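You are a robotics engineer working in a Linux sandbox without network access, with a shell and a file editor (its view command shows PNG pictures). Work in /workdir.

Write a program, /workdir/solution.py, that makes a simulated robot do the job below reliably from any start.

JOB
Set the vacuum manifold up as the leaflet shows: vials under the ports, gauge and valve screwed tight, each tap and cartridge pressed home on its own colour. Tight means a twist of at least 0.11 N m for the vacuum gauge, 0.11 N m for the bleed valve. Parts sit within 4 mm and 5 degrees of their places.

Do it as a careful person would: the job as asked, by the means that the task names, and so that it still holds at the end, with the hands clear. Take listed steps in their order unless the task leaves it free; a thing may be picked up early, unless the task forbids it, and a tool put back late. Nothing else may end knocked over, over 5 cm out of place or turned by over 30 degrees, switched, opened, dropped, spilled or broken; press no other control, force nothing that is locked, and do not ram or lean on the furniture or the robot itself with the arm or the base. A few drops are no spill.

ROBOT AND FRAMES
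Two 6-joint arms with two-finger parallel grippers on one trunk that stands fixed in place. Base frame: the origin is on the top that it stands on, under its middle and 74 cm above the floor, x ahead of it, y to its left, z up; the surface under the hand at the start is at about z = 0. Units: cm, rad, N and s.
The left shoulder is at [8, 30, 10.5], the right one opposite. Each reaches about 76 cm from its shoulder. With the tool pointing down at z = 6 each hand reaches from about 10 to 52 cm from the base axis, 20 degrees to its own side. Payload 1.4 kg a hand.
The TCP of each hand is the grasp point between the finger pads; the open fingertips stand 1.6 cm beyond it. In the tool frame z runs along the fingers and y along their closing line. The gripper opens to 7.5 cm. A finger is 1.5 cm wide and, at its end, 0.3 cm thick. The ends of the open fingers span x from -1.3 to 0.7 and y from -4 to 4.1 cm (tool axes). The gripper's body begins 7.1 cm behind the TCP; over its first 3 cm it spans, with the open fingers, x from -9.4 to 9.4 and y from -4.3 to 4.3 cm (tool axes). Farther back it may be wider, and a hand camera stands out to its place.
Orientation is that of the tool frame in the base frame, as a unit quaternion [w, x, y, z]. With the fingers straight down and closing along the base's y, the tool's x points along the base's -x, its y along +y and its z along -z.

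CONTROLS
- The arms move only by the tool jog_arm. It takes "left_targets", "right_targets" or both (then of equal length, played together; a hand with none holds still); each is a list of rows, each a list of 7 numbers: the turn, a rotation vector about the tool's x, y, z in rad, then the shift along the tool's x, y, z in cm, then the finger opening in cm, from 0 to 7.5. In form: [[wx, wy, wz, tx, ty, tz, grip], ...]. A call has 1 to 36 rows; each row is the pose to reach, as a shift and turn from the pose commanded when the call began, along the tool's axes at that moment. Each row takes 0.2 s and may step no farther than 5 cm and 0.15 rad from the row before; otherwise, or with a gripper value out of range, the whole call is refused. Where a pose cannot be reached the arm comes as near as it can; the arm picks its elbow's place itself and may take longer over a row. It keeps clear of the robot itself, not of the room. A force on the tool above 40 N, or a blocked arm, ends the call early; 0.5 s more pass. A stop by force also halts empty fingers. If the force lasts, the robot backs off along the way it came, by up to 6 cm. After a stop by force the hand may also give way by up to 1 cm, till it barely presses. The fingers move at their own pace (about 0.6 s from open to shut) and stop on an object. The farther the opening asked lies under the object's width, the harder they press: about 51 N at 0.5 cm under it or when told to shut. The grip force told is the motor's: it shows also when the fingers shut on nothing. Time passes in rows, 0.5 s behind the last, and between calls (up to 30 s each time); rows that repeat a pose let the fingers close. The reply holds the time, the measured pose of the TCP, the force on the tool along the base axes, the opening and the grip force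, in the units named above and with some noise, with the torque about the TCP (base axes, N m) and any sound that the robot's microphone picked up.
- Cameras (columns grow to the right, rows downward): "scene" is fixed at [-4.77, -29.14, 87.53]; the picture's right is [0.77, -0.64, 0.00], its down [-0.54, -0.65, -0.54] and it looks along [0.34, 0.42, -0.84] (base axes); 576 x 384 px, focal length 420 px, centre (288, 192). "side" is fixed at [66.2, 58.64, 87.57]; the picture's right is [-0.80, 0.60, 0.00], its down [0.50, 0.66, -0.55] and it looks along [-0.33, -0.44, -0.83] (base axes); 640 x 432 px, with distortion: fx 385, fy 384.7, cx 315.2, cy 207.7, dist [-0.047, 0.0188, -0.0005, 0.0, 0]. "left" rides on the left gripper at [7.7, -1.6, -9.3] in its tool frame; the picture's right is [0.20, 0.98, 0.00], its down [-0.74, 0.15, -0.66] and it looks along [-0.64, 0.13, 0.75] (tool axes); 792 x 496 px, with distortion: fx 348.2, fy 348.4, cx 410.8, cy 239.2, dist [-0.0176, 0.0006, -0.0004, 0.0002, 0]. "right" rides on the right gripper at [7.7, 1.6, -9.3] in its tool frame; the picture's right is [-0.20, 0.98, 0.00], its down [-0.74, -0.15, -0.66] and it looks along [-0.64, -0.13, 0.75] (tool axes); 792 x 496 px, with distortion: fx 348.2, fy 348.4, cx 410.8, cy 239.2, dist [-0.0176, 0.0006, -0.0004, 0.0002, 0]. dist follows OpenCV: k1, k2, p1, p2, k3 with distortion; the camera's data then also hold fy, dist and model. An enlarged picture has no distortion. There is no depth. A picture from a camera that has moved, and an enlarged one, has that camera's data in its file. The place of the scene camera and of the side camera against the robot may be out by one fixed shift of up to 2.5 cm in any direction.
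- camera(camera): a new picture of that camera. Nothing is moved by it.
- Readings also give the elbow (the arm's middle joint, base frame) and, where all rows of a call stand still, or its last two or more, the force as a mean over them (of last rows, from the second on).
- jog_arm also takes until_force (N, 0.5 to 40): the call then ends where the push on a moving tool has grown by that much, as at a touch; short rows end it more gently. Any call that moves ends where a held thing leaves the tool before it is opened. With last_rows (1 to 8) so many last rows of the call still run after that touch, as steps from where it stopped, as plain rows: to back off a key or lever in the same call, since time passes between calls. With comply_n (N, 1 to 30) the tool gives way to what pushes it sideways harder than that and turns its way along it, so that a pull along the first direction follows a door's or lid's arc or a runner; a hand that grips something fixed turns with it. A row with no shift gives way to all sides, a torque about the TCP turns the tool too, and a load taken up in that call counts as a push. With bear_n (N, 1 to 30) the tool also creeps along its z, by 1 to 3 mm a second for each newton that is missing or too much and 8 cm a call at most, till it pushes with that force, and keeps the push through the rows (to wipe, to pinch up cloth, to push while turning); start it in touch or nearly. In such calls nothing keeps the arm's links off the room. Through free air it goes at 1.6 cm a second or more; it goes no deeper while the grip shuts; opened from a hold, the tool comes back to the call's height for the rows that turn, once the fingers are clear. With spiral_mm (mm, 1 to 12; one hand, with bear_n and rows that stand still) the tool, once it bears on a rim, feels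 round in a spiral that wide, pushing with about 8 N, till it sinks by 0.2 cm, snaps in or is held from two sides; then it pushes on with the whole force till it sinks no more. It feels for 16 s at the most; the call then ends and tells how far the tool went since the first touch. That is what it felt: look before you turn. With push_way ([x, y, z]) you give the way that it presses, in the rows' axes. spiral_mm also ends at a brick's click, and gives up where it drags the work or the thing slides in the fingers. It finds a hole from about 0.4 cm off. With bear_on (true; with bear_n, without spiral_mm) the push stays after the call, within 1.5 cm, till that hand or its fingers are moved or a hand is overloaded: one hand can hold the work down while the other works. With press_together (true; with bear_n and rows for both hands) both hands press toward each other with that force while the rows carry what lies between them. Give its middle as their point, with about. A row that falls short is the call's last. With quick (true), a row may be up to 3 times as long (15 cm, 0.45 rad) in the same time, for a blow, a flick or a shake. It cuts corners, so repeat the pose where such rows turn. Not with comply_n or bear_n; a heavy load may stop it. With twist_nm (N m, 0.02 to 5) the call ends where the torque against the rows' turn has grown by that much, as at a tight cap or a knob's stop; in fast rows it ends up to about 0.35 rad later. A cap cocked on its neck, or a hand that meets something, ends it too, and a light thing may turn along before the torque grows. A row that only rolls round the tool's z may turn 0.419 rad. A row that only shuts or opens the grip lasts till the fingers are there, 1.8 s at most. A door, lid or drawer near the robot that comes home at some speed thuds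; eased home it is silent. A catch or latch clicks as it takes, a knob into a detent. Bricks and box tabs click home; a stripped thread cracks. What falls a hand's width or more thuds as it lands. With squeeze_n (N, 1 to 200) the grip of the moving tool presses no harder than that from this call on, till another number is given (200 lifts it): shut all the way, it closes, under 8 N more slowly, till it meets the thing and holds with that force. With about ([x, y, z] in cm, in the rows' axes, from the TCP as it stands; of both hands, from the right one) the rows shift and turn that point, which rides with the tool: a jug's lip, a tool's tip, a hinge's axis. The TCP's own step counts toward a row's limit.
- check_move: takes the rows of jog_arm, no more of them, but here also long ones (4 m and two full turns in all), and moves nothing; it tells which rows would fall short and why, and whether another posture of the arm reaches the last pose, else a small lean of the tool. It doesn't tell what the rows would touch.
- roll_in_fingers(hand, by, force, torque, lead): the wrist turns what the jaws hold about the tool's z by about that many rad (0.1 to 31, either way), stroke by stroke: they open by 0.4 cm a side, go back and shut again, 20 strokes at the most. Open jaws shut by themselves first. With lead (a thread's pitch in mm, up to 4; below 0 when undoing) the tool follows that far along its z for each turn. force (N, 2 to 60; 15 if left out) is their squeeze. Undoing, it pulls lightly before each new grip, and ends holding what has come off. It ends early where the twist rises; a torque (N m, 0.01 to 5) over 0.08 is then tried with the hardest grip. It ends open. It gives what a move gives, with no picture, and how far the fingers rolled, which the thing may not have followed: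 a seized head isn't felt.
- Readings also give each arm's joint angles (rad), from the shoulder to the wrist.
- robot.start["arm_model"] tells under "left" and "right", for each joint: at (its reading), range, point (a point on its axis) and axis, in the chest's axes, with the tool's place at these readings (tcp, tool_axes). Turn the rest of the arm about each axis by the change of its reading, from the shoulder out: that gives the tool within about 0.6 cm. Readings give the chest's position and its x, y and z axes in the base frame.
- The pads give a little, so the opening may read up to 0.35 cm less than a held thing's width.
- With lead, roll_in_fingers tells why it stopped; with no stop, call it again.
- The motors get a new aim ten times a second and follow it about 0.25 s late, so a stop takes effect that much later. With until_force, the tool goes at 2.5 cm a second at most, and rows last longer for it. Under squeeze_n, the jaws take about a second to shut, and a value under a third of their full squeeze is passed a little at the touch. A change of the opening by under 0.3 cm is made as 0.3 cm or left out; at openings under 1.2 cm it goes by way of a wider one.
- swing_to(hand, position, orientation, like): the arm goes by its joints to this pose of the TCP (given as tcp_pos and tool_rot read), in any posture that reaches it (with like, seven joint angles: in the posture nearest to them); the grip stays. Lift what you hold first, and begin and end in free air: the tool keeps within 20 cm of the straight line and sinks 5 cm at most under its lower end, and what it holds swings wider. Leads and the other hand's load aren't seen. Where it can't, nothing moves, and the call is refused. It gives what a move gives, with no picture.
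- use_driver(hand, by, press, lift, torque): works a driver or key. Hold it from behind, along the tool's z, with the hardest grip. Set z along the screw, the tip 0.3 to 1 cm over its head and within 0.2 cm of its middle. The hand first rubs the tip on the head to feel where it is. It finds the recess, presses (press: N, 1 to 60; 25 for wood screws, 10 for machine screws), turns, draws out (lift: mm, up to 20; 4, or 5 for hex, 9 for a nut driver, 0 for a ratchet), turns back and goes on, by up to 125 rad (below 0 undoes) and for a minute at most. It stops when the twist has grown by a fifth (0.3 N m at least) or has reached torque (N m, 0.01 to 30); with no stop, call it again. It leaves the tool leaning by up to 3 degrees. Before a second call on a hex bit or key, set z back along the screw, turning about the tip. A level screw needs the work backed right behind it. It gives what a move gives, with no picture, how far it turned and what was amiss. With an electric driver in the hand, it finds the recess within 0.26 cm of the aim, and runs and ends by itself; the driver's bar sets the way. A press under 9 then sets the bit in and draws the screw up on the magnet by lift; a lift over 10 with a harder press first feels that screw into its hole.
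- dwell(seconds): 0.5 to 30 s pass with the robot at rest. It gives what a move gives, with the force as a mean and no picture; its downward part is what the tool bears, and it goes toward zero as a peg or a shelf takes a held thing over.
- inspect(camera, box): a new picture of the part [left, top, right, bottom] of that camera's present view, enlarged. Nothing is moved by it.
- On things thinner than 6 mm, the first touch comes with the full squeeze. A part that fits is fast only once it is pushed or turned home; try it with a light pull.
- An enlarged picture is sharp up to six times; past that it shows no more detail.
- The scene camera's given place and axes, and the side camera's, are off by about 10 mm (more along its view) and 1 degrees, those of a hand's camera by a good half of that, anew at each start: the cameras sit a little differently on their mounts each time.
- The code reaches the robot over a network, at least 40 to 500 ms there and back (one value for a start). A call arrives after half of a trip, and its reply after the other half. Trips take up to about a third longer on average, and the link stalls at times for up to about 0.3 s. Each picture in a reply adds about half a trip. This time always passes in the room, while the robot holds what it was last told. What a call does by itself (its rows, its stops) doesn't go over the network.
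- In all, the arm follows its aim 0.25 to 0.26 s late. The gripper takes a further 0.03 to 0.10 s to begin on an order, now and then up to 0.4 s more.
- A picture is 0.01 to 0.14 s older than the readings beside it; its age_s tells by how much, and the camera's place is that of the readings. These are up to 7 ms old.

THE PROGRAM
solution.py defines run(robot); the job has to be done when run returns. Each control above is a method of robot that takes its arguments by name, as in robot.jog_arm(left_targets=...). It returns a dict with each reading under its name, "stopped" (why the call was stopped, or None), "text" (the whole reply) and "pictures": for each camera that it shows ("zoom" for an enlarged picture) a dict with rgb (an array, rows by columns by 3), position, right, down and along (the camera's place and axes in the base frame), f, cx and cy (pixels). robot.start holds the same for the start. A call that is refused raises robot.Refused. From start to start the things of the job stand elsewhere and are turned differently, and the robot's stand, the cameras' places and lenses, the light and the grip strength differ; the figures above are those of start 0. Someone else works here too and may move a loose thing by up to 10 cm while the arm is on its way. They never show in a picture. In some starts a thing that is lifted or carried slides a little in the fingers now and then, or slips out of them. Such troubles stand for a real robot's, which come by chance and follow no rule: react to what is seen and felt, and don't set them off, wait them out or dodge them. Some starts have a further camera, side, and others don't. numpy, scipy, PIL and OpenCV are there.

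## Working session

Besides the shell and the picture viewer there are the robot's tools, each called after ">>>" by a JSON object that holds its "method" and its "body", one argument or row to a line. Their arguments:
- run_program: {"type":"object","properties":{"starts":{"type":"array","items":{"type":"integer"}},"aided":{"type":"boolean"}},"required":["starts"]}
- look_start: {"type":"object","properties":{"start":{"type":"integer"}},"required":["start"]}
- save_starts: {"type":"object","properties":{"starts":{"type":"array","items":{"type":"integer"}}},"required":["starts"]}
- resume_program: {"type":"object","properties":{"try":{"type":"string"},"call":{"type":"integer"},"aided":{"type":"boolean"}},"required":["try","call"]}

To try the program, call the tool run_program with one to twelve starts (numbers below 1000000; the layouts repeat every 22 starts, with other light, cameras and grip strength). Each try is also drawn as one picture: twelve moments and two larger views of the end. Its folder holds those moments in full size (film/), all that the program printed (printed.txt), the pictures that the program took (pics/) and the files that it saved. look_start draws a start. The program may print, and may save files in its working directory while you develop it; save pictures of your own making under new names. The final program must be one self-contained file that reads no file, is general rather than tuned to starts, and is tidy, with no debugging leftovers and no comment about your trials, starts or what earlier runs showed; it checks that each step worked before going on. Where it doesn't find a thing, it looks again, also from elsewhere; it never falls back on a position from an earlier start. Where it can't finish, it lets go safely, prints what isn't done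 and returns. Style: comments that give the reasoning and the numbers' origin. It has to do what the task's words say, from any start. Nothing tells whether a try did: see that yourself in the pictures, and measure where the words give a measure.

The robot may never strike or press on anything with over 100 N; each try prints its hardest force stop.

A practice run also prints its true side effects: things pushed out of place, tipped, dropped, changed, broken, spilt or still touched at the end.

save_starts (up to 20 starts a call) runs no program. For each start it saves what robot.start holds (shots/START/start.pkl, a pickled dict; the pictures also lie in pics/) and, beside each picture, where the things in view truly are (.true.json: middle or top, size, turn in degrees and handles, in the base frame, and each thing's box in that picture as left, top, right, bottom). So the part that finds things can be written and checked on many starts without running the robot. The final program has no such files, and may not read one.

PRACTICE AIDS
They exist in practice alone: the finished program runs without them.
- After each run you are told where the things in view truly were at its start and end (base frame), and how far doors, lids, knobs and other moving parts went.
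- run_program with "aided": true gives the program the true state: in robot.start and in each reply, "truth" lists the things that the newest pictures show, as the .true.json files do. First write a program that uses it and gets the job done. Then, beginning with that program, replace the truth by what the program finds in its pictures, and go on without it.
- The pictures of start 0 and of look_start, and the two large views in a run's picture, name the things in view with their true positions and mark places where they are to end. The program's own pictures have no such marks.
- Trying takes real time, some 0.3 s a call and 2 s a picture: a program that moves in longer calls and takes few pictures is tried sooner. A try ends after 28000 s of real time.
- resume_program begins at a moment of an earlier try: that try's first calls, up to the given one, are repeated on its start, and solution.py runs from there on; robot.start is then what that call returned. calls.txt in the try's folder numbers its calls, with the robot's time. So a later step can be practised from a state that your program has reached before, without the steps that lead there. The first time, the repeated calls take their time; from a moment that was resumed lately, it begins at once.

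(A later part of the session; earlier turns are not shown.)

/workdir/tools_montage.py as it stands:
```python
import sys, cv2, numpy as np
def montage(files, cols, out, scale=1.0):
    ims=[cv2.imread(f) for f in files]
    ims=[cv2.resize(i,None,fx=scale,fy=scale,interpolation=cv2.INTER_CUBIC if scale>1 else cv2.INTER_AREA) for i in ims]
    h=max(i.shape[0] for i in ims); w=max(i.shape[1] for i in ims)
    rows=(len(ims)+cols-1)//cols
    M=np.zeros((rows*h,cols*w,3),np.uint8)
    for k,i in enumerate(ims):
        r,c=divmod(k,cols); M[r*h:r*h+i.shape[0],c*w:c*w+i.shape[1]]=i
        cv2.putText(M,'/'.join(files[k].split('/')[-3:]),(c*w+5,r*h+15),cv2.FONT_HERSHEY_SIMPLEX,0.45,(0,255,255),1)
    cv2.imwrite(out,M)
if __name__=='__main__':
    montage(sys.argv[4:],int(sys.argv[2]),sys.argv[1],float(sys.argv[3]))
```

View /workdir/v/m1.png

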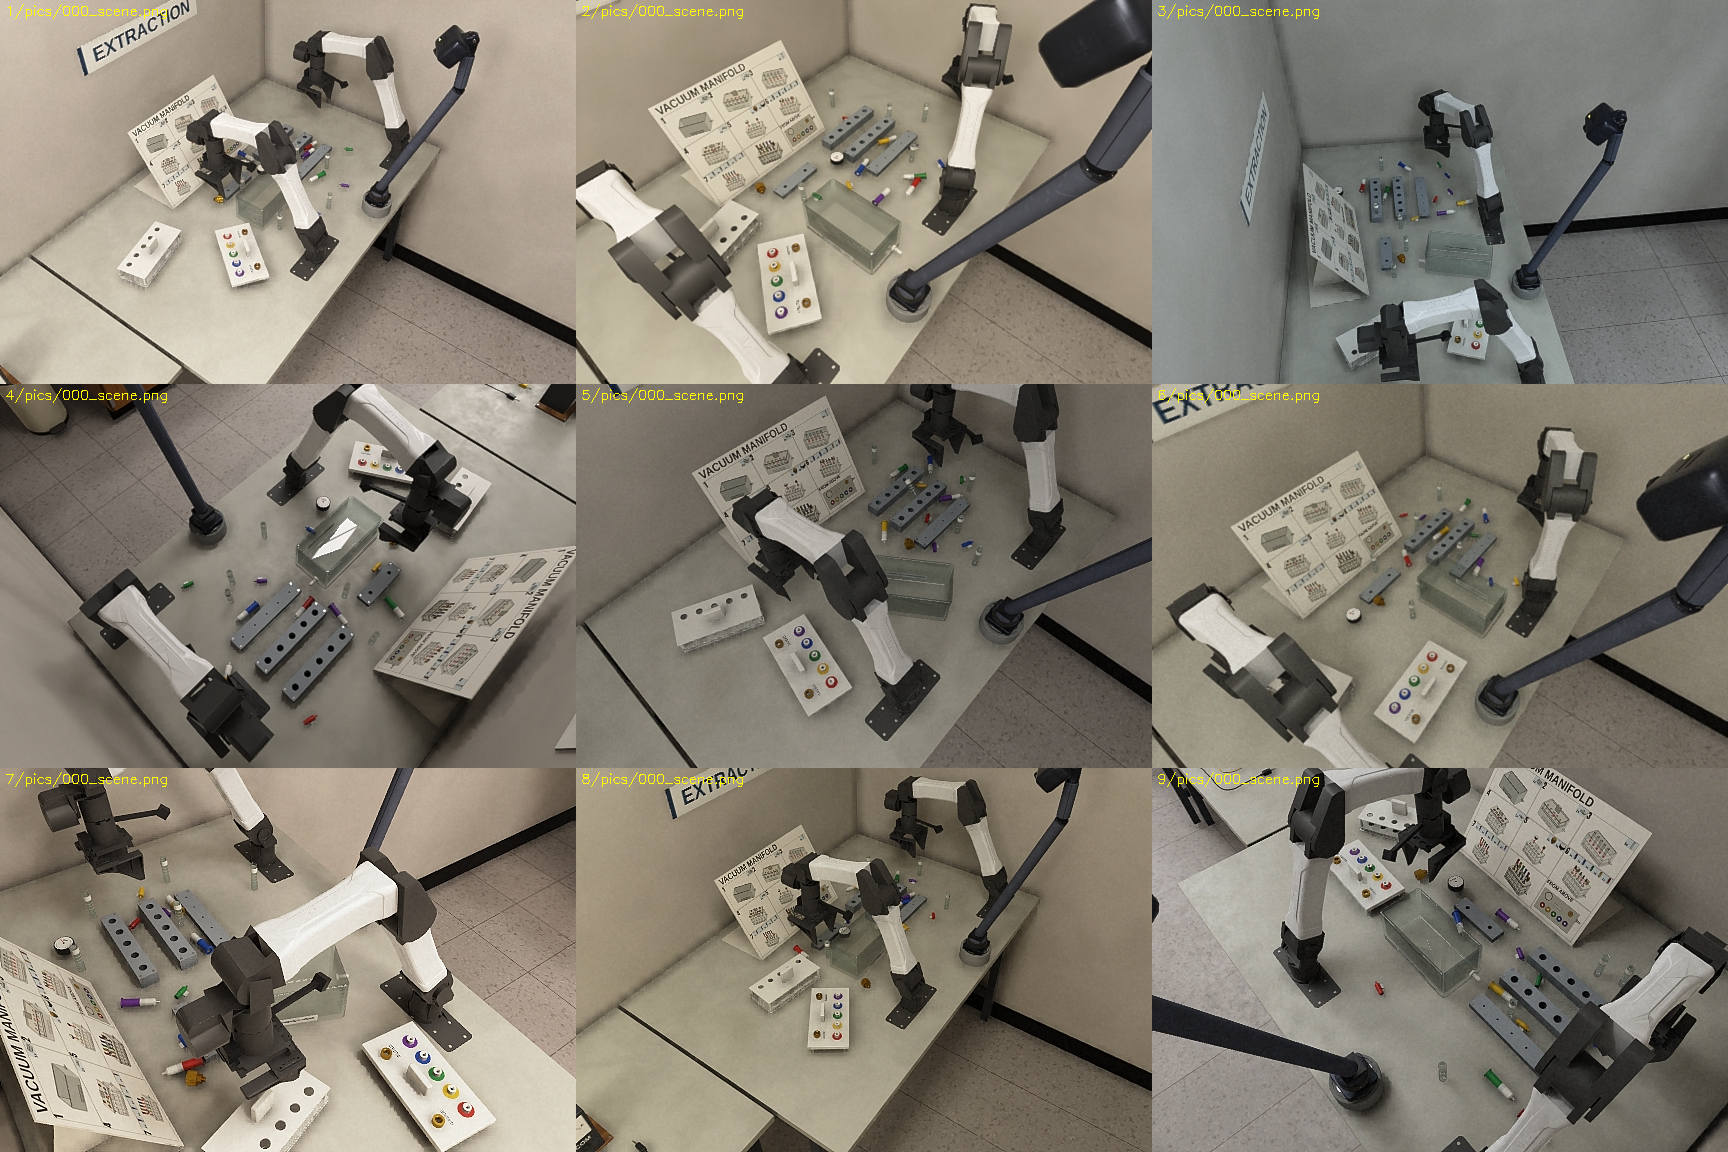

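View /workdir/v/m2.png

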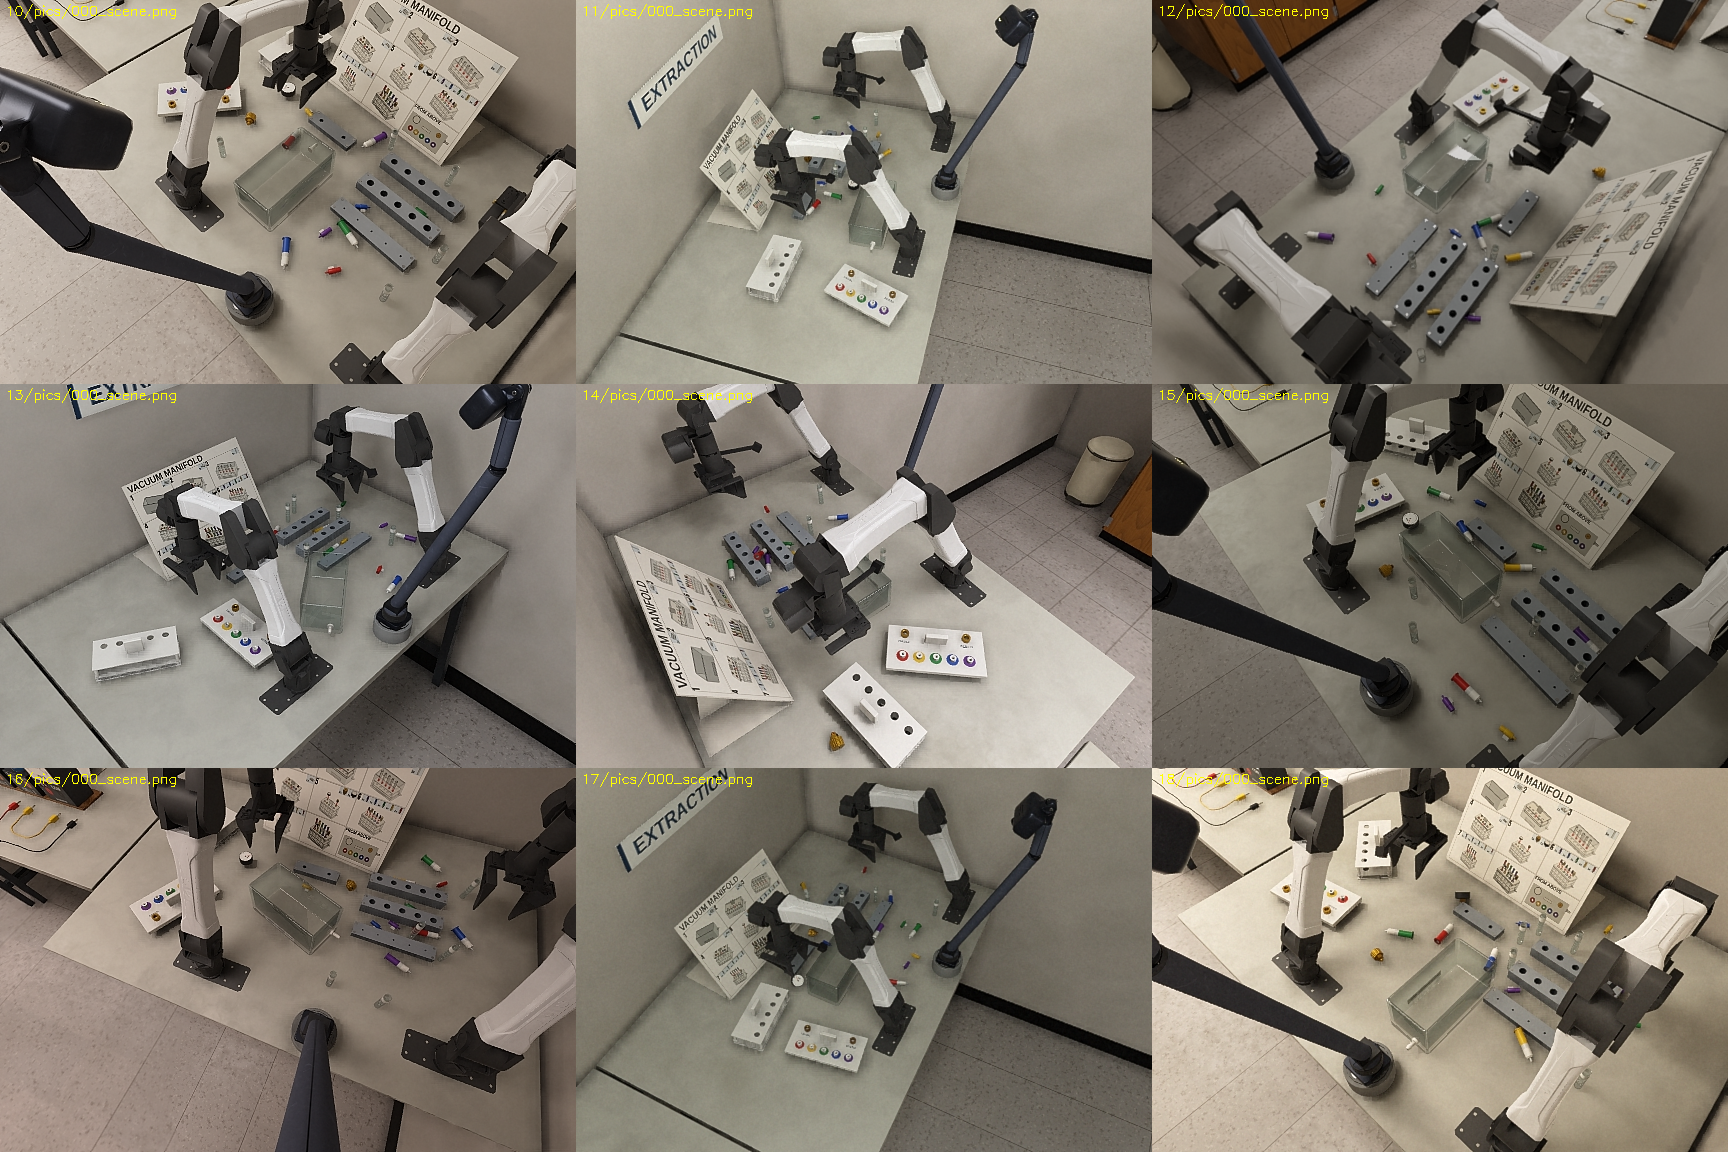

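View /workdir/v/m3.png

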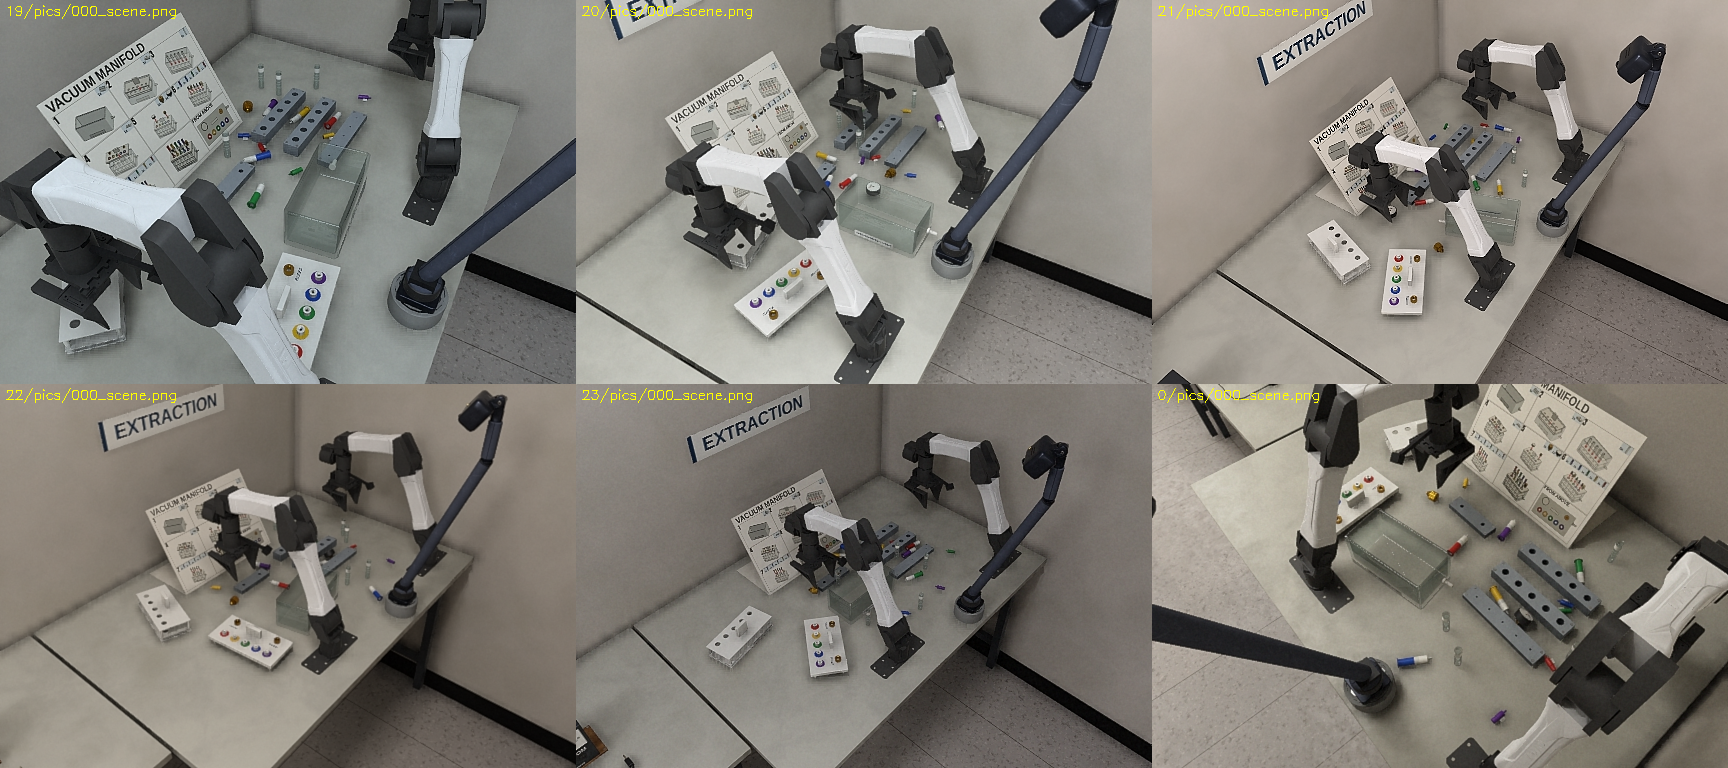

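```bash
cd /workdir && cat > dump.py <<'E'
import json,glob,pickle,sys
for s in map(int,sys.argv[1:]):
    st=pickle.load(open(f'shots/{s}/start.pkl','rb'))
    print('==',s,st['left_tcp_pos'],st['right_tcp_pos'],st['chest position'],st['chest axes'][0],list(st['pictures']),[ (k,p['rgb'].shape,p['f']) for k,p in st['pictures'].items()], st['pictures']['scene']['position'])
    seen={}
    for f in glob.glob(f'shots/{s}/pics/*.true.json'):
        for t in json.load(open(f))['things']:
            seen[(t['name'],tuple(t['centre']))]=t
    for k in sorted(seen):
        t=seen[k]; print('  ',t['name'],t['centre'],t['size'],t['yaw'],t['tilt'],{a:b for a,b in t.items() if a not in('name','centre','size','yaw','tilt','box')})
E
python3 dump.py 0 2 22; python3 dump.py $(seq 0 23) | grep -E '==' | cut -c1-330
```

```text
== 0 [39.79, 29.47, 12.87] [39.78, -29.41, 12.21] [0.0, -0.01, 10.52] [1.0, 0.0, 0.0] ['scene', 'right', 'left', 'side'] [('scene', (384, 576, 3), 419.8), ('right', (496, 792, 3), 348.2), ('left', (496, 792, 3), 348.2), ('side', (432, 640, 3), 385.0)] [ -4.77 -29.14  87.53]
   blue cartridge [10.4, -1.2, 0.9] [1.9, 1.9, 7.4] -31.0 88 {'foot_top_z': [-0.2, 1.9]}
   blue manifold tap [45.4, -12.4, 0.5] [1.2, 1.9, 3.6] 24.0 90 {'foot_top_z': [-0.4, 1.4]}
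   collection vial [17.1, -7.3, 3.8] [1.6, 1.6, 7.5] -107.0 0 {'foot_top_z': [0.0, 7.5]}
   collection vial [20.4, 0.2, 3.8] [1.6, 1.6, 7.5] 103.0 0 {'foot_top_z': [0.0, 7.5]}
   collection vial [35.9, -21.9, 3.8] [1.6, 1.6, 7.5] 60.0 0 {'foot_top_z': [0.0, 7.5]}
   collection vial [39.9, -25.4, 3.8] [1.6, 1.6, 7.5] 139.0 0 {'foot_top_z': [0.0, 7.5]}
   collection vial [62.6, -11.8, 3.8] [1.6, 1.6, 7.5] -118.0 0 {'foot_top_z': [0.0, 7.5]}
   green cartridge [53.7, -9.7, 0.9] [1.9, 1.9, 7.4] -133.0 88 {'foot_top_z': [-0.2, 1.9]}
   green manifold tap [43.4, -13.4, 0.5] [1.2, 1.9, 3.6] 52.0 90 {'foot_top_z': [-0.4, 1.4]}
   manifold cover [24.9, 43.5, 3.1] [22.5, 11.5, 6.2] -174.0 0 {'foot_top_z': [0.0, 6.2]}
   manifold tank [22.6, 18.2, 5.0] [25.1, 11.5, 10.0] -78.0 0 {'foot_top_z': [0.0, 10.0]}
   manifold tube rack [54.7, 51.1, 4.4] [20.7, 9.7, 8.8] 161.0 0 {'foot_top_z': [0.0, 8.8]}
   red cartridge [37.7, 15.6, 0.9] [1.9, 1.9, 7.4] 11.0 88 {'foot_top_z': [-0.2, 1.9]}
   red manifold tap [32.1, -20.0, 0.5] [1.2, 1.9, 3.6] -14.0 90 {'foot_top_z': [-0.4, 1.4]}
   yellow cartridge [34.2, -2.7, 0.9] [1.9, 1.9, 7.4] -105.0 88 {'foot_top_z': [-0.2, 1.9]}
   yellow manifold tap [53.3, 30.1, 0.5] [1.2, 1.9, 3.6] -54.0 90 {'foot_top_z': [-0.4, 1.4]}
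== 2 [39.82, 29.47, 11.45] [18.64, -62.98, 11.75] [0.01, -0.01, 10.51] [1.0, 0.0, 0.0] ['scene', 'right', 'left', 'side'] [('scene', (384, 576, 3), 363.8), ('right', (496, 792, 3), 348.2), ('left', (496, 792, 3), 348.2), ('side', (432, 640, 3), 567.5)] [-13.2   32.32  80.87]
   blue cartridge [34.2, -26.5, 0.9] [1.9, 1.9, 7.4] -78.0 88 {'foot_top_z': [-0.2, 1.9]}
   blue manifold tap [16.2, -41.7, 0.5] [1.2, 1.9, 3.6] 57.0 90 {'foot_top_z': [-0.4, 1.4]}
   collection vial [24.2, -37.7, 3.8] [1.6, 1.6, 7.5] -95.0 0 {'foot_top_z': [0.0, 7.5]}
   collection vial [31.4, -56.2, 3.8] [1.6, 1.6, 7.5] 179.0 0 {'foot_top_z': [0.0, 7.5]}
   collection vial [39.2, -6.5, 3.8] [1.6, 1.6, 7.5] 50.0 0 {'foot_top_z': [0.0, 7.5]}
   collection vial [40.8, -48.9, 3.8] [1.6, 1.6, 7.5] 151.0 0 {'foot_top_z': [0.0, 7.5]}
   collection vial [61.1, -43.2, 3.8] [1.6, 1.6, 7.5] 104.0 0 {'foot_top_z': [0.0, 7.5]}
   green cartridge [19.9, -32.3, 0.9] [1.9, 1.9, 7.4] 41.0 88 {'foot_top_z': [-0.2, 1.9]}
   green manifold tap [36.8, -9.2, 0.5] [1.2, 1.9, 3.6] 92.0 90 {'foot_top_z': [-0.4, 1.4]}
   manifold cover [24.1, 13.9, 3.1] [22.5, 11.5, 6.2] 145.0 0 {'foot_top_z': [0.0, 6.2]}
   manifold tank [19.9, -5.7, 5.0] [25.1, 11.5, 10.0] 179.0 0 {'foot_top_z': [0.0, 10.0]}
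   manifold tube rack [45.4, 17.2, 4.4] [20.7, 9.7, 8.8] -80.0 0 {'foot_top_z': [0.0, 8.8]}
   purple manifold tap [26.7, -43.2, 0.5] [1.2, 1.9, 3.6] 157.0 90 {'foot_top_z': [-0.4, 1.4]}
   red cartridge [17.8, -28.4, 0.9] [1.9, 1.9, 7.4] 139.0 88 {'foot_top_z': [-0.3, 2.0]}
   yellow cartridge [34.9, -40.7, 0.9] [1.9, 1.9, 7.4] -113.0 88 {'foot_top_z': [-0.2, 1.9]}
   yellow manifold tap [32.7, -18.5, 0.5] [1.2, 1.9, 3.6] -122.0 90 {'foot_top_z': [-0.4, 1.4]}
== 22 [39.79, 29.46, 12.88] [39.76, -29.4, 12.22] [-0.01, 0.01, 10.51] [1.0, 0.0, 0.0] ['scene', 'right', 'left', 'side'] [('scene', (384, 576, 3), 527.5), ('right', (496, 792, 3), 348.2), ('left', (496, 792, 3), 348.2), ('side', (432, 640, 3), 444.0)] [-54.71 123.2  106.87]
   blue cartridge [10.4, -1.2, 0.9] [1.9, 1.9, 7.4] -31.0 88 {'foot_top_z': [-0.2, 1.9]}
   blue manifold tap [45.4, -12.4, 0.5] [1.2, 1.9, 3.6] 24.0 90 {'foot_top_z': [-0.4, 1.4]}
   collection vial [17.1, -7.3, 3.8] [1.6, 1.6, 7.5] -107.0 0 {'foot_top_z': [0.0, 7.5]}
   collection vial [20.4, 0.2, 3.8] [1.6, 1.6, 7.5] 103.0 0 {'foot_top_z': [0.0, 7.5]}
   collection vial [35.9, -21.9, 3.8] [1.6, 1.6, 7.5] 60.0 0 {'foot_top_z': [0.0, 7.5]}
   collection vial [39.9, -25.4, 3.8] [1.6, 1.6, 7.5] 139.0 0 {'foot_top_z': [0.0, 7.5]}
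   collection vial [62.6, -11.8, 3.8] [1.6, 1.6, 7.5] -118.0 0 {'foot_top_z': [0.0, 7.5]}
   green cartridge [53.7, -9.7, 0.9] [1.9, 1.9, 7.4] -133.0 88 {'foot_top_z': [-0.2, 1.9]}
   green manifold tap [43.4, -13.4, 0.5] [1.2, 1.9, 3.6] 52.0 90 {'foot_top_z': [-0.4, 1.4]}
   manifold cover [24.9, 43.5, 3.1] [22.5, 11.5, 6.2] -174.0 0 {'foot_top_z': [0.0, 6.2]}
   manifold tank [22.6, 18.2, 5.0] [25.1, 11.5, 10.0] -78.0 0 {'foot_top_z': [0.0, 10.0]}
   manifold tube rack [54.7, 51.1, 4.4] [20.7, 9.7, 8.8] 161.0 0 {'foot_top_z': [0.0, 8.8]}
   red cartridge [37.7, 15.6, 0.9] [1.9, 1.9, 7.4] 11.0 88 {'foot_top_z': [-0.2, 1.9]}
   red manifold tap [32.1, -20.0, 0.5] [1.2, 1.9, 3.6] -14.0 90 {'foot_top_z': [-0.4, 1.4]}
   yellow cartridge [34.2, -2.7, 0.9] [1.9, 1.9, 7.4] -105.0 88 {'foot_top_z': [-0.2, 1.9]}
   yellow manifold tap [53.3, 30.1, 0.5] [1.2, 1.9, 3.6] -54.0 90 {'foot_top_z': [-0.4, 1.4]}
== 0 [39.79, 29.47, 12.87] [39.78, -29.41, 12.21] [0.0, -0.01, 10.52] [1.0, 0.0, 0.0] ['scene', 'right', 'left', 'side'] [('scene', (384, 576, 3), 419.8), ('right', (496, 792, 3), 348.2), ('left', (496, 792, 3), 348.2), ('side', (432, 640, 3), 385.0)] [ -4.77 -29.14  87.53]
== 1 [39.81, 29.4, 10.97] [39.8, -29.45, 12.22] [-0.0, 0.0, 10.5] [1.0, 0.0, 0.0] ['scene', 'right', 'left', 'side'] [('scene', (384, 576, 3), 527.5), ('right', (496, 792, 3), 348.2), ('left', (496, 792, 3), 348.2), ('side', (432, 640, 3), 567.5)] [-44.23 123.71 133.81]
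== 2 [39.82, 29.47, 11.45] [18.64, -62.98, 11.75] [0.01, -0.01, 10.51] [1.0, 0.0, 0.0] ['scene', 'right', 'left', 'side'] [('scene', (384, 576, 3), 363.8), ('right', (496, 792, 3), 348.2), ('left', (496, 792, 3), 348.2), ('side', (432, 640, 3), 567.5)] [-13.2   32.32  80.87]
== 3 [39.76, 29.49, 11.45] [18.64, -62.94, 11.71] [-0.0, 0.02, 10.5] [1.0, 0.0, 0.0] ['scene', 'right', 'left', 'side'] [('scene', (384, 576, 3), 527.5), ('right', (496, 792, 3), 348.2), ('left', (496, 792, 3), 348.2), ('side', (432, 640, 3), 560.5)] [ 43.09 101.63 147.35]
== 4 [39.72, 29.47, 11.42] [39.76, -29.56, 12.16] [0.01, -0.01, 10.48] [1.0, 0.0, 0.0] ['scene', 'right', 'left', 'side'] [('scene', (384, 576, 3), 389.6), ('right', (496, 792, 3), 348.2), ('left', (496, 792, 3), 348.2), ('side', (432, 640, 3), 378.8)] [ 58.01 -26.74  97.15]
== 5 [39.76, 29.4, 11.42] [39.8, -29.46, 12.21] [-0.0, -0.0, 10.51] [1.0, 0.0, 0.0] ['scene', 'right', 'left', 'side'] [('scene', (384, 576, 3), 406.0), ('right', (496, 792, 3), 348.2), ('left', (496, 792, 3), 348.2), ('side', (432, 640, 3), 567.5)] [-6.57 52.94 95.91]
== 6 [39.76, 29.45, 11.77] [15.69, -53.83, 12.41] [0.01, -0.01, 10.49] [1.0, 0.0, 0.0] ['scene', 'right', 'left', 'side'] [('scene', (384, 576, 3), 364.8), ('right', (496, 792, 3), 348.2), ('left', (496, 792, 3), 348.2), ('side', (432, 640, 3), 567.5)] [-9.77 34.6  85.86]
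== 7 [39.8, 29.44, 11.51] [39.81, -29.5, 12.18] [0.01, -0.01, 10.5] [1.0, 0.0, 0.0] ['scene', 'right', 'left', 'side'] [('scene', (384, 576, 3), 527.5), ('right', (496, 792, 3), 348.2), ('left', (496, 792, 3), 348.2), ('side', (432, 640, 3), 378.8)] [66.34 67.05 84.07]
== 8 [39.77, 29.44, 11.33] [39.85, -29.47, 12.14] [0.01, 0.0, 10.49] [1.0, 0.0, 0.0] ['scene', 'right', 'left', 'side'] [('scene', (384, 576, 3), 527.5), ('right', (496, 792, 3), 348.2), ('left', (496, 792, 3), 348.2), ('side', (432, 640, 3), 433.1)] [-45.01 126.94 121.86]
== 9 [39.75, 29.49, 11.46] [39.81, -29.49, 12.17] [0.01, 0.01, 10.5] [1.0, 0.0, 0.0] ['scene', 'right', 'left', 'side'] [('scene', (384, 576, 3), 466.0), ('right', (496, 792, 3), 348.2), ('left', (496, 792, 3), 348.2), ('side', (432, 640, 3), 567.5)] [ -7.26 -33.75  92.9 ]
== 10 [39.78, 29.46, 11.56] [39.76, -29.5, 12.3] [0.01, 0.01, 10.47] [1.0, 0.0, 0.0] ['scene', 'right', 'left', 'side'] [('scene', (384, 576, 3), 441.7), ('right', (496, 792, 3), 348.2), ('left', (496, 792, 3), 348.2), ('side', (432, 640, 3), 413.0)] [-14.5  -27.73  93.94]
== 11 [39.87, 29.46, 12.42] [39.73, -29.48, 11.57] [0.01, 0.0, 10.5] [1.0, 0.0, 0.0] ['scene', 'right', 'left', 'side'] [('scene', (384, 576, 3), 527.5), ('right', (496, 792, 3), 348.2), ('left', (496, 792, 3), 348.2), ('side', (432, 640, 3), 567.5)] [-10.56 134.63 137.15]
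== 12 [39.85, 29.45, 11.81] [39.75, -29.43, 12.47] [0.01, 0.02, 10.5] [1.0, 0.0, 0.0] ['scene', 'right', 'left', 'side'] [('scene', (384, 576, 3), 383.6), ('right', (496, 792, 3), 348.2), ('left', (496, 792, 3), 348.2), ('side', (432, 640, 3), 458.9)] [ 61.71 -30.52  88.14]
== 13 [39.78, 29.42, 11.49] [39.76, -29.39, 12.23] [-0.0, 0.01, 10.5] [1.0, 0.0, 0.0] ['scene', 'right', 'left', 'side'] [('scene', (384, 576, 3), 527.5), ('right', (496, 792, 3), 348.2), ('left', (496, 792, 3), 348.2), ('side', (432, 640, 3), 526.4)] [-49.24  87.74 104.51]
== 14 [39.81, 29.47, 10.51] [39.76, -29.37, 12.19] [0.03, 0.01, 10.48] [1.0, 0.0, 0.0] ['scene', 'right', 'left', 'side'] [('scene', (384, 576, 3), 358.8), ('right', (496, 792, 3), 348.2), ('left', (496, 792, 3), 348.2), ('side', (432, 640, 3), 454.0)] [65.18 65.45 81.02]
== 15 [39.76, 29.47, 11.72] [39.78, -29.48, 12.44] [0.01, 0.02, 10.5] [1.0, 0.0, 0.0] ['scene', 'right', 'left', 'side'] [('scene', (384, 576, 3), 445.1), ('right', (496, 792, 3), 348.2), ('left', (496, 792, 3), 348.2), ('side', (432, 640, 3), 510.0)] [ -9.39 -30.    87.47]
== 16 [39.74, 29.4, 11.4] [39.85, -29.46, 12.18] [0.0, 0.0, 10.49] [1.0, 0.0, 0.0] ['scene', 'right', 'left', 'side'] [('scene', (384, 576, 3), 241.0), ('right', (496, 792, 3), 348.2), ('left', (496, 792, 3), 348.2), ('side', (432, 640, 3), 567.5)] [-8.96  2.9  58.56]
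== 17 [39.81, 29.42, 11.57] [39.89, -29.47, 12.35] [0.01, 0.0, 10.51] [1.0, 0.0, 0.0] ['scene', 'right', 'left', 'side'] [('scene', (384, 576, 3), 527.5), ('right', (496, 792, 3), 348.2), ('left', (496, 792, 3), 348.2), ('side', (432, 640, 3), 402.7)] [-22.04 112.89 142.47]
== 18 [39.71, 29.4, 11.46] [39.84, -29.46, 12.2] [0.0, 0.02, 10.51] [1.0, 0.0, 0.0] ['scene', 'right', 'left', 'side'] [('scene', (384, 576, 3), 431.9), ('right', (496, 792, 3), 348.2), ('left', (496, 792, 3), 348.2), ('side', (432, 640, 3), 527.7)] [-16.29 -34.19  86.23]
== 19 [39.76, 29.45, 12.26] [18.65, -62.97, 11.08] [0.0, 0.01, 10.51] [1.0, 0.0, 0.0] ['scene', 'right', 'left', 'side'] [('scene', (384, 576, 3), 486.1), ('right', (496, 792, 3), 348.2), ('left', (496, 792, 3), 348.2), ('side', (432, 640, 3), 567.5)] [-1.41 51.97 78.36]
== 20 [39.74, 29.45, 11.24] [39.88, -29.52, 12.18] [0.02, -0.01, 10.5] [1.0, 0.0, 0.0] ['scene', 'right', 'left', 'side'] [('scene', (384, 576, 3), 503.2), ('right', (496, 792, 3), 348.2), ('left', (496, 792, 3), 348.2), ('side', (432, 640, 3), 400.0)] [-21.97  79.66  98.8 ]
== 21 [39.71, 29.5, 11.6] [39.81, -29.44, 12.17] [0.0, 0.0, 10.49] [1.0, 0.0, 0.0] ['scene', 'right', 'left', 'side'] [('scene', (384, 576, 3), 527.5), ('right', (496, 792, 3), 348.2), ('left', (496, 792, 3), 348.2), ('side', (432, 640, 3), 433.6)] [-33.37 115.26 133.92]
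== 22 [39.79, 29.46, 12.88] [39.76, -29.4, 12.22] [-0.01, 0.01, 10.51] [1.0, 0.0, 0.0] ['scene', 'right', 'left', 'side'] [('scene', (384, 576, 3), 527.5), ('right', (496, 792, 3), 348.2), ('left', (496, 792, 3), 348.2), ('side', (432, 640, 3), 444.0)] [-54.71 123.2  106.87]
== 23 [39.78, 29.41, 10.97] [39.79, -29.46, 12.21] [-0.02, -0.01, 10.5] [1.0, 0.0, 0.0] ['scene', 'right', 'left', 'side'] [('scene', (384, 576, 3), 527.5), ('right', (496, 792, 3), 348.2), ('left', (496, 792, 3), 348.2), ('side', (432, 640, 3), 519.6)] [-56.09 114.57 133.68]
```

```bash
cd /workdir && cat > solution.py <<'E'
import numpy as np
from PIL import Image
def run(robot):
    s=robot.start
    print(s.keys())
    for t in s.get('truth',[]): print(t)
    print([a for a in dir(robot) if not a.startswith('__')])
    for i,box in enumerate([[70,35,250,215],[80,60,150,130],[130,50,200,120],[170,40,240,110],[100,110,170,180],[140,100,210,170],[180,80,250,150],[110,150,180,220],[160,230,270,340],[130,190,210,270],[220,170,340,290]]):
        r=robot.inspect(camera='scene',box=box)
        p=r['pictures']['zoom']
        print(r['text'],{k:v for k,v in p.items() if k!='rgb'},p['rgb'].shape)
E
```

```text
(no output)
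```

>>> {"method": "run_program", "body": {
  "starts": [2],
  "aided": true
}}

```text
start 2: the program ran to its end; ended at 6 s after 11 calls; force stops 0; side effects: none; picture: runs/003_start2/film.png
truly, at the start (base frame, cm): manifold tank middle [19.9, -5.7, 5.0], turned 179.0 degrees; manifold tube rack middle [45.4, 17.2, 4.4], turned -80.0 degrees; manifold cover middle [24.1, 13.9, 3.1], turned 145.0 degrees; collection vial middle [39.2, -6.5, 3.8], turned 50.0 degrees; collection vial middle [31.4, -56.2, 3.8], turned 179.0 degrees; collection vial middle [61.1, -43.2, 3.8], turned 104.0 degrees; collection vial middle [40.8, -48.9, 3.8], turned 151.0 degrees; collection vial middle [24.2, -37.7, 3.8], turned -95.0 degrees; red cartridge middle [17.8, -28.4, 0.9], turned 139.0 degrees; yellow manifold tap middle [32.7, -18.5, 0.5], turned -122.0 degrees; yellow cartridge middle [34.9, -40.7, 0.9], turned -113.0 degrees; green manifold tap middle [36.8, -9.2, 0.5], turned 92.0 degrees; green cartridge middle [19.9, -32.3, 0.9], turned 41.0 degrees; blue manifold tap middle [16.2, -41.7, 0.5], turned 57.0 degrees; blue cartridge middle [34.2, -26.5, 0.9], turned -78.0 degrees; purple manifold tap middle [26.7, -43.2, 0.5], turned 157.0 degrees
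truly, at the end (base frame, cm): manifold tank middle [19.9, -5.7, 5.0], turned 179.0 degrees; manifold tube rack middle [45.4, 17.2, 4.4], turned -80.0 degrees; manifold cover middle [24.1, 13.9, 3.1], turned 145.0 degrees; collection vial middle [39.2, -6.5, 3.8], turned 50.0 degrees; collection vial middle [31.4, -56.2, 3.8], turned 179.0 degrees; collection vial middle [61.1, -43.2, 3.8], turned 104.0 degrees; collection vial middle [40.8, -48.9, 3.8], turned 151.0 degrees; collection vial middle [24.2, -37.7, 3.8], turned -95.0 degrees; red cartridge middle [17.8, -28.4, 0.9], turned 139.0 degrees; yellow manifold tap middle [32.7, -18.5, 0.5], turned -122.0 degrees; yellow cartridge middle [34.9, -40.7, 0.9], turned -113.0 degrees; green manifold tap middle [36.8, -9.2, 0.5], turned 92.0 degrees; green cartridge middle [19.9, -32.3, 0.9], turned 41.0 degrees; blue manifold tap middle [16.2, -41.7, 0.5], turned 57.0 degrees; blue cartridge middle [34.2, -26.5, 0.9], turned -78.0 degrees; purple manifold tap middle [26.7, -43.2, 0.5], turned 157.0 degrees
.4722,  0.6074, -0.6388]), 'along': array([ 0.3921, -0.5043, -0.7694]), 'f': 1996.0, 'cx': 962.7, 'cy': 779.0, 'age_s': 0.034} (384, 576, 3)
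5.49 times; it has an f, cx and cy of its own {'position': array([-13.2 ,  32.32,  80.87]), 'right': array([-0.7895, -0.6138,  0.    ]), 'down': array([-0.4722,  0.6074, -0.6388]), 'along': array([ 0.3921, -0.5043, -0.7694]), 'f': 1996.0, 'cx': 743.3, 'cy': 833.8, 'age_s': 0.049} (384, 576, 3)
5.49 times; it has an f, cx and cy of its own {'position': array([-13.2 ,  32.32,  80.87]), 'right': array([-0.7895, -0.6138,  0.    ]), 'down': array([-0.4722,  0.6074, -0.6388]), 'along': array([ 0.3921, -0.5043, -0.7694]), 'f': 1996.0, 'cx': 1127.3, 'cy': 449.8, 'age_s': 0.037} (384, 576, 3)
5.49 times; it has an f, cx and cy of its own {'position': array([-13.2 ,  32.32,  80.87]), 'right': array([-0.7895, -0.6138,  0.    ]), 'down': array([-0.4722,  0.6074, -0.6388]), 'along': array([ 0.3921, -0.5043, -0.7694]), 'f': 1996.0, 'cx': 907.9, 'cy': 504.7, 'age_s': 0.039} (384, 576, 3)
5.49 times; it has an f, cx and cy of its own {'position': array([-13.2 ,  32.32,  80.87]), 'right': array([-0.7895, -0.6138,  0.    ]), 'down': array([-0.4722,  0.6074, -0.6388]), 'along': array([ 0.3921, -0.5043, -0.7694]), 'f': 1996.0, 'cx': 688.5, 'cy': 614.4, 'age_s': 0.041} (384, 576, 3)
5.49 times; it has an f, cx and cy of its own {'position': array([-13.2 ,  32.32,  80.87]), 'right': array([-0.7895, -0.6138,  0.    ]), 'down': array([-0.4722,  0.6074, -0.6388]), 'along': array([ 0.3921, -0.5043, -0.7694]), 'f': 1996.0, 'cx': 1072.5, 'cy': 230.4, 'age_s': 0.04} (384, 576, 3)
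3.49 times; it has an f, cx and cy of its own {'position': array([-13.2 ,  32.32,  80.87]), 'right': array([-0.7895, -0.6138,  0.    ]), 'down': array([-0.4722,  0.6074, -0.6388]), 'along': array([ 0.3921, -0.5043, -0.7694]), 'f': 1270.2, 'cx': 542.8, 'cy': -132.7, 'age_s': 0.028} (384, 576, 3)
4.80 times; it has an f, cx and cy of its own {'position': array([-13.2 ,  32.32,  80.87]), 'right': array([-0.7895, -0.6138,  0.    ]), 'down': array([-0.4722,  0.6074, -0.6388]), 'along': array([ 0.3921, -0.5043, -0.7694]), 'f': 1746.5, 'cx': 854.4, 'cy': 9.6, 'age_s': 0.017} (384, 576, 3)
3.20 times; it has an f, cx and cy of its own {'position': array([-13.2 ,  32.32,  80.87]), 'right': array([-0.7895, -0.6138,  0.    ]), 'down': array([-0.4722,  0.6074, -0.6388]), 'along': array([ 0.3921, -0.5043, -0.7694]), 'f': 1164.3, 'cx': 313.6, 'cy': 70.4, 'age_s': 0.019} (384, 576, 3)
```

```bash
cd /workdir && ls runs/003_start2 runs/003_start2/pics runs/003_start2/film; head -c 1500 runs/003_start2/printed.txt; grep -a "jog_arm" runs/003_start2/printed.txt; python3 tools_montage.py v/m1.png 3 1.0 runs/003_start2/pics/00[1-9]_zoom.png
```

```text
runs/003_start2:
calls.txt
film
film.png
pics
printed.txt
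solution.py

runs/003_start2/film:
00_0s.png
01_0s.png
02_0s.png
03_5s.png
04_5s.png
05_5s.png
06_5s.png
07_5s.png
08_5s.png
09_6s.png
10_6s.png
11_6s.png

runs/003_start2/pics:
000_left.json
000_left.png
000_right.json
000_right.png
000_scene.json
000_scene.png
000_side.json
000_side.png
001_zoom.json
001_zoom.png
002_zoom.json
002_zoom.png
003_zoom.json
003_zoom.png
004_zoom.json
004_zoom.png
005_zoom.json
005_zoom.png
006_zoom.json
006_zoom.png
007_zoom.json
007_zoom.png
008_zoom.json
008_zoom.png
009_zoom.json
009_zoom.png
010_zoom.json
010_zoom.png
011_zoom.json
011_zoom.png
dict_keys(['stopped', 'text', 'clock', 'left_tcp_pos', 'left_tool_rot', 'left_wrist_force', 'left_torque', 'left_opening', 'left_gripper_force', 'left_joint angles', 'left_elbow', 'right_tcp_pos', 'right_tool_rot', 'right_wrist_force', 'right_torque', 'right_opening', 'right_gripper_force', 'right_joint angles', 'right_elbow', 'chest position', 'chest axes', 'truth', 'pictures', 'arm_model'])
{'name': 'manifold tank', 'centre': [19.9, -5.7, 5.0], 'size': [25.1, 11.5, 10.0], 'yaw': 179.0, 'tilt': 0, 'foot_top_z': [0.0, 10.0]}
{'name': 'manifold tube rack', 'centre': [45.4, 17.2, 4.4], 'size': [20.7, 9.7, 8.8], 'yaw': -80.0, 'tilt': 0, 'foot_top_z': [0.0, 8.8]}
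{'name': 'manifold cover', 'centre': [24.1, 13.9, 3.1], 'size': [22.5, 11.5, 6.2], 'yaw': 145.0, 'tilt': 0, 'foot_top_z': [0.0, 6.2]}
{'name': 'collection vial', 'centre': [39.2, -6.5, 3.8], 'size': [1.6, 1.6, 7.5], 'yaw': 50.0, 'tilt': 0, 'foot_top_z': [0.0, 7.5]}
{'name': 'collection vial', 'centre': [31.4, -56.2, 3.8], 'size': [1.6, 1.6, 7.5], 'yaw': 179.0, 'tilt': 0, 'foot_top_z': [0.0, 7.5]}
{'name': 'collection vial', 'centre': [61.1, -43.2, 3.8], 'size': [1.6, 1.6, 7.5], 'yaw': 104.0, 'tilt': 0, 'foot_top_z': [0.0, 7.5]}
{'name': 'collection vial', 'centre': [40.8, -48.9, 3.8], 'size': [1.6, 1.6, 7.5], 'yaw': 151.0, 'tilt': 0, 'foot_top_z': [0.0, 7.5]}
{'name': 'collection vial', 'centre': [24.2, -37.7, 3.8], 'size': [1.6, 1.6, 7.5], 'yaw': -95.0, 'tilt': 0, 'foot_top_z': [0.0, 7.5]}
{'name': 'red cartridge', 'cen
```

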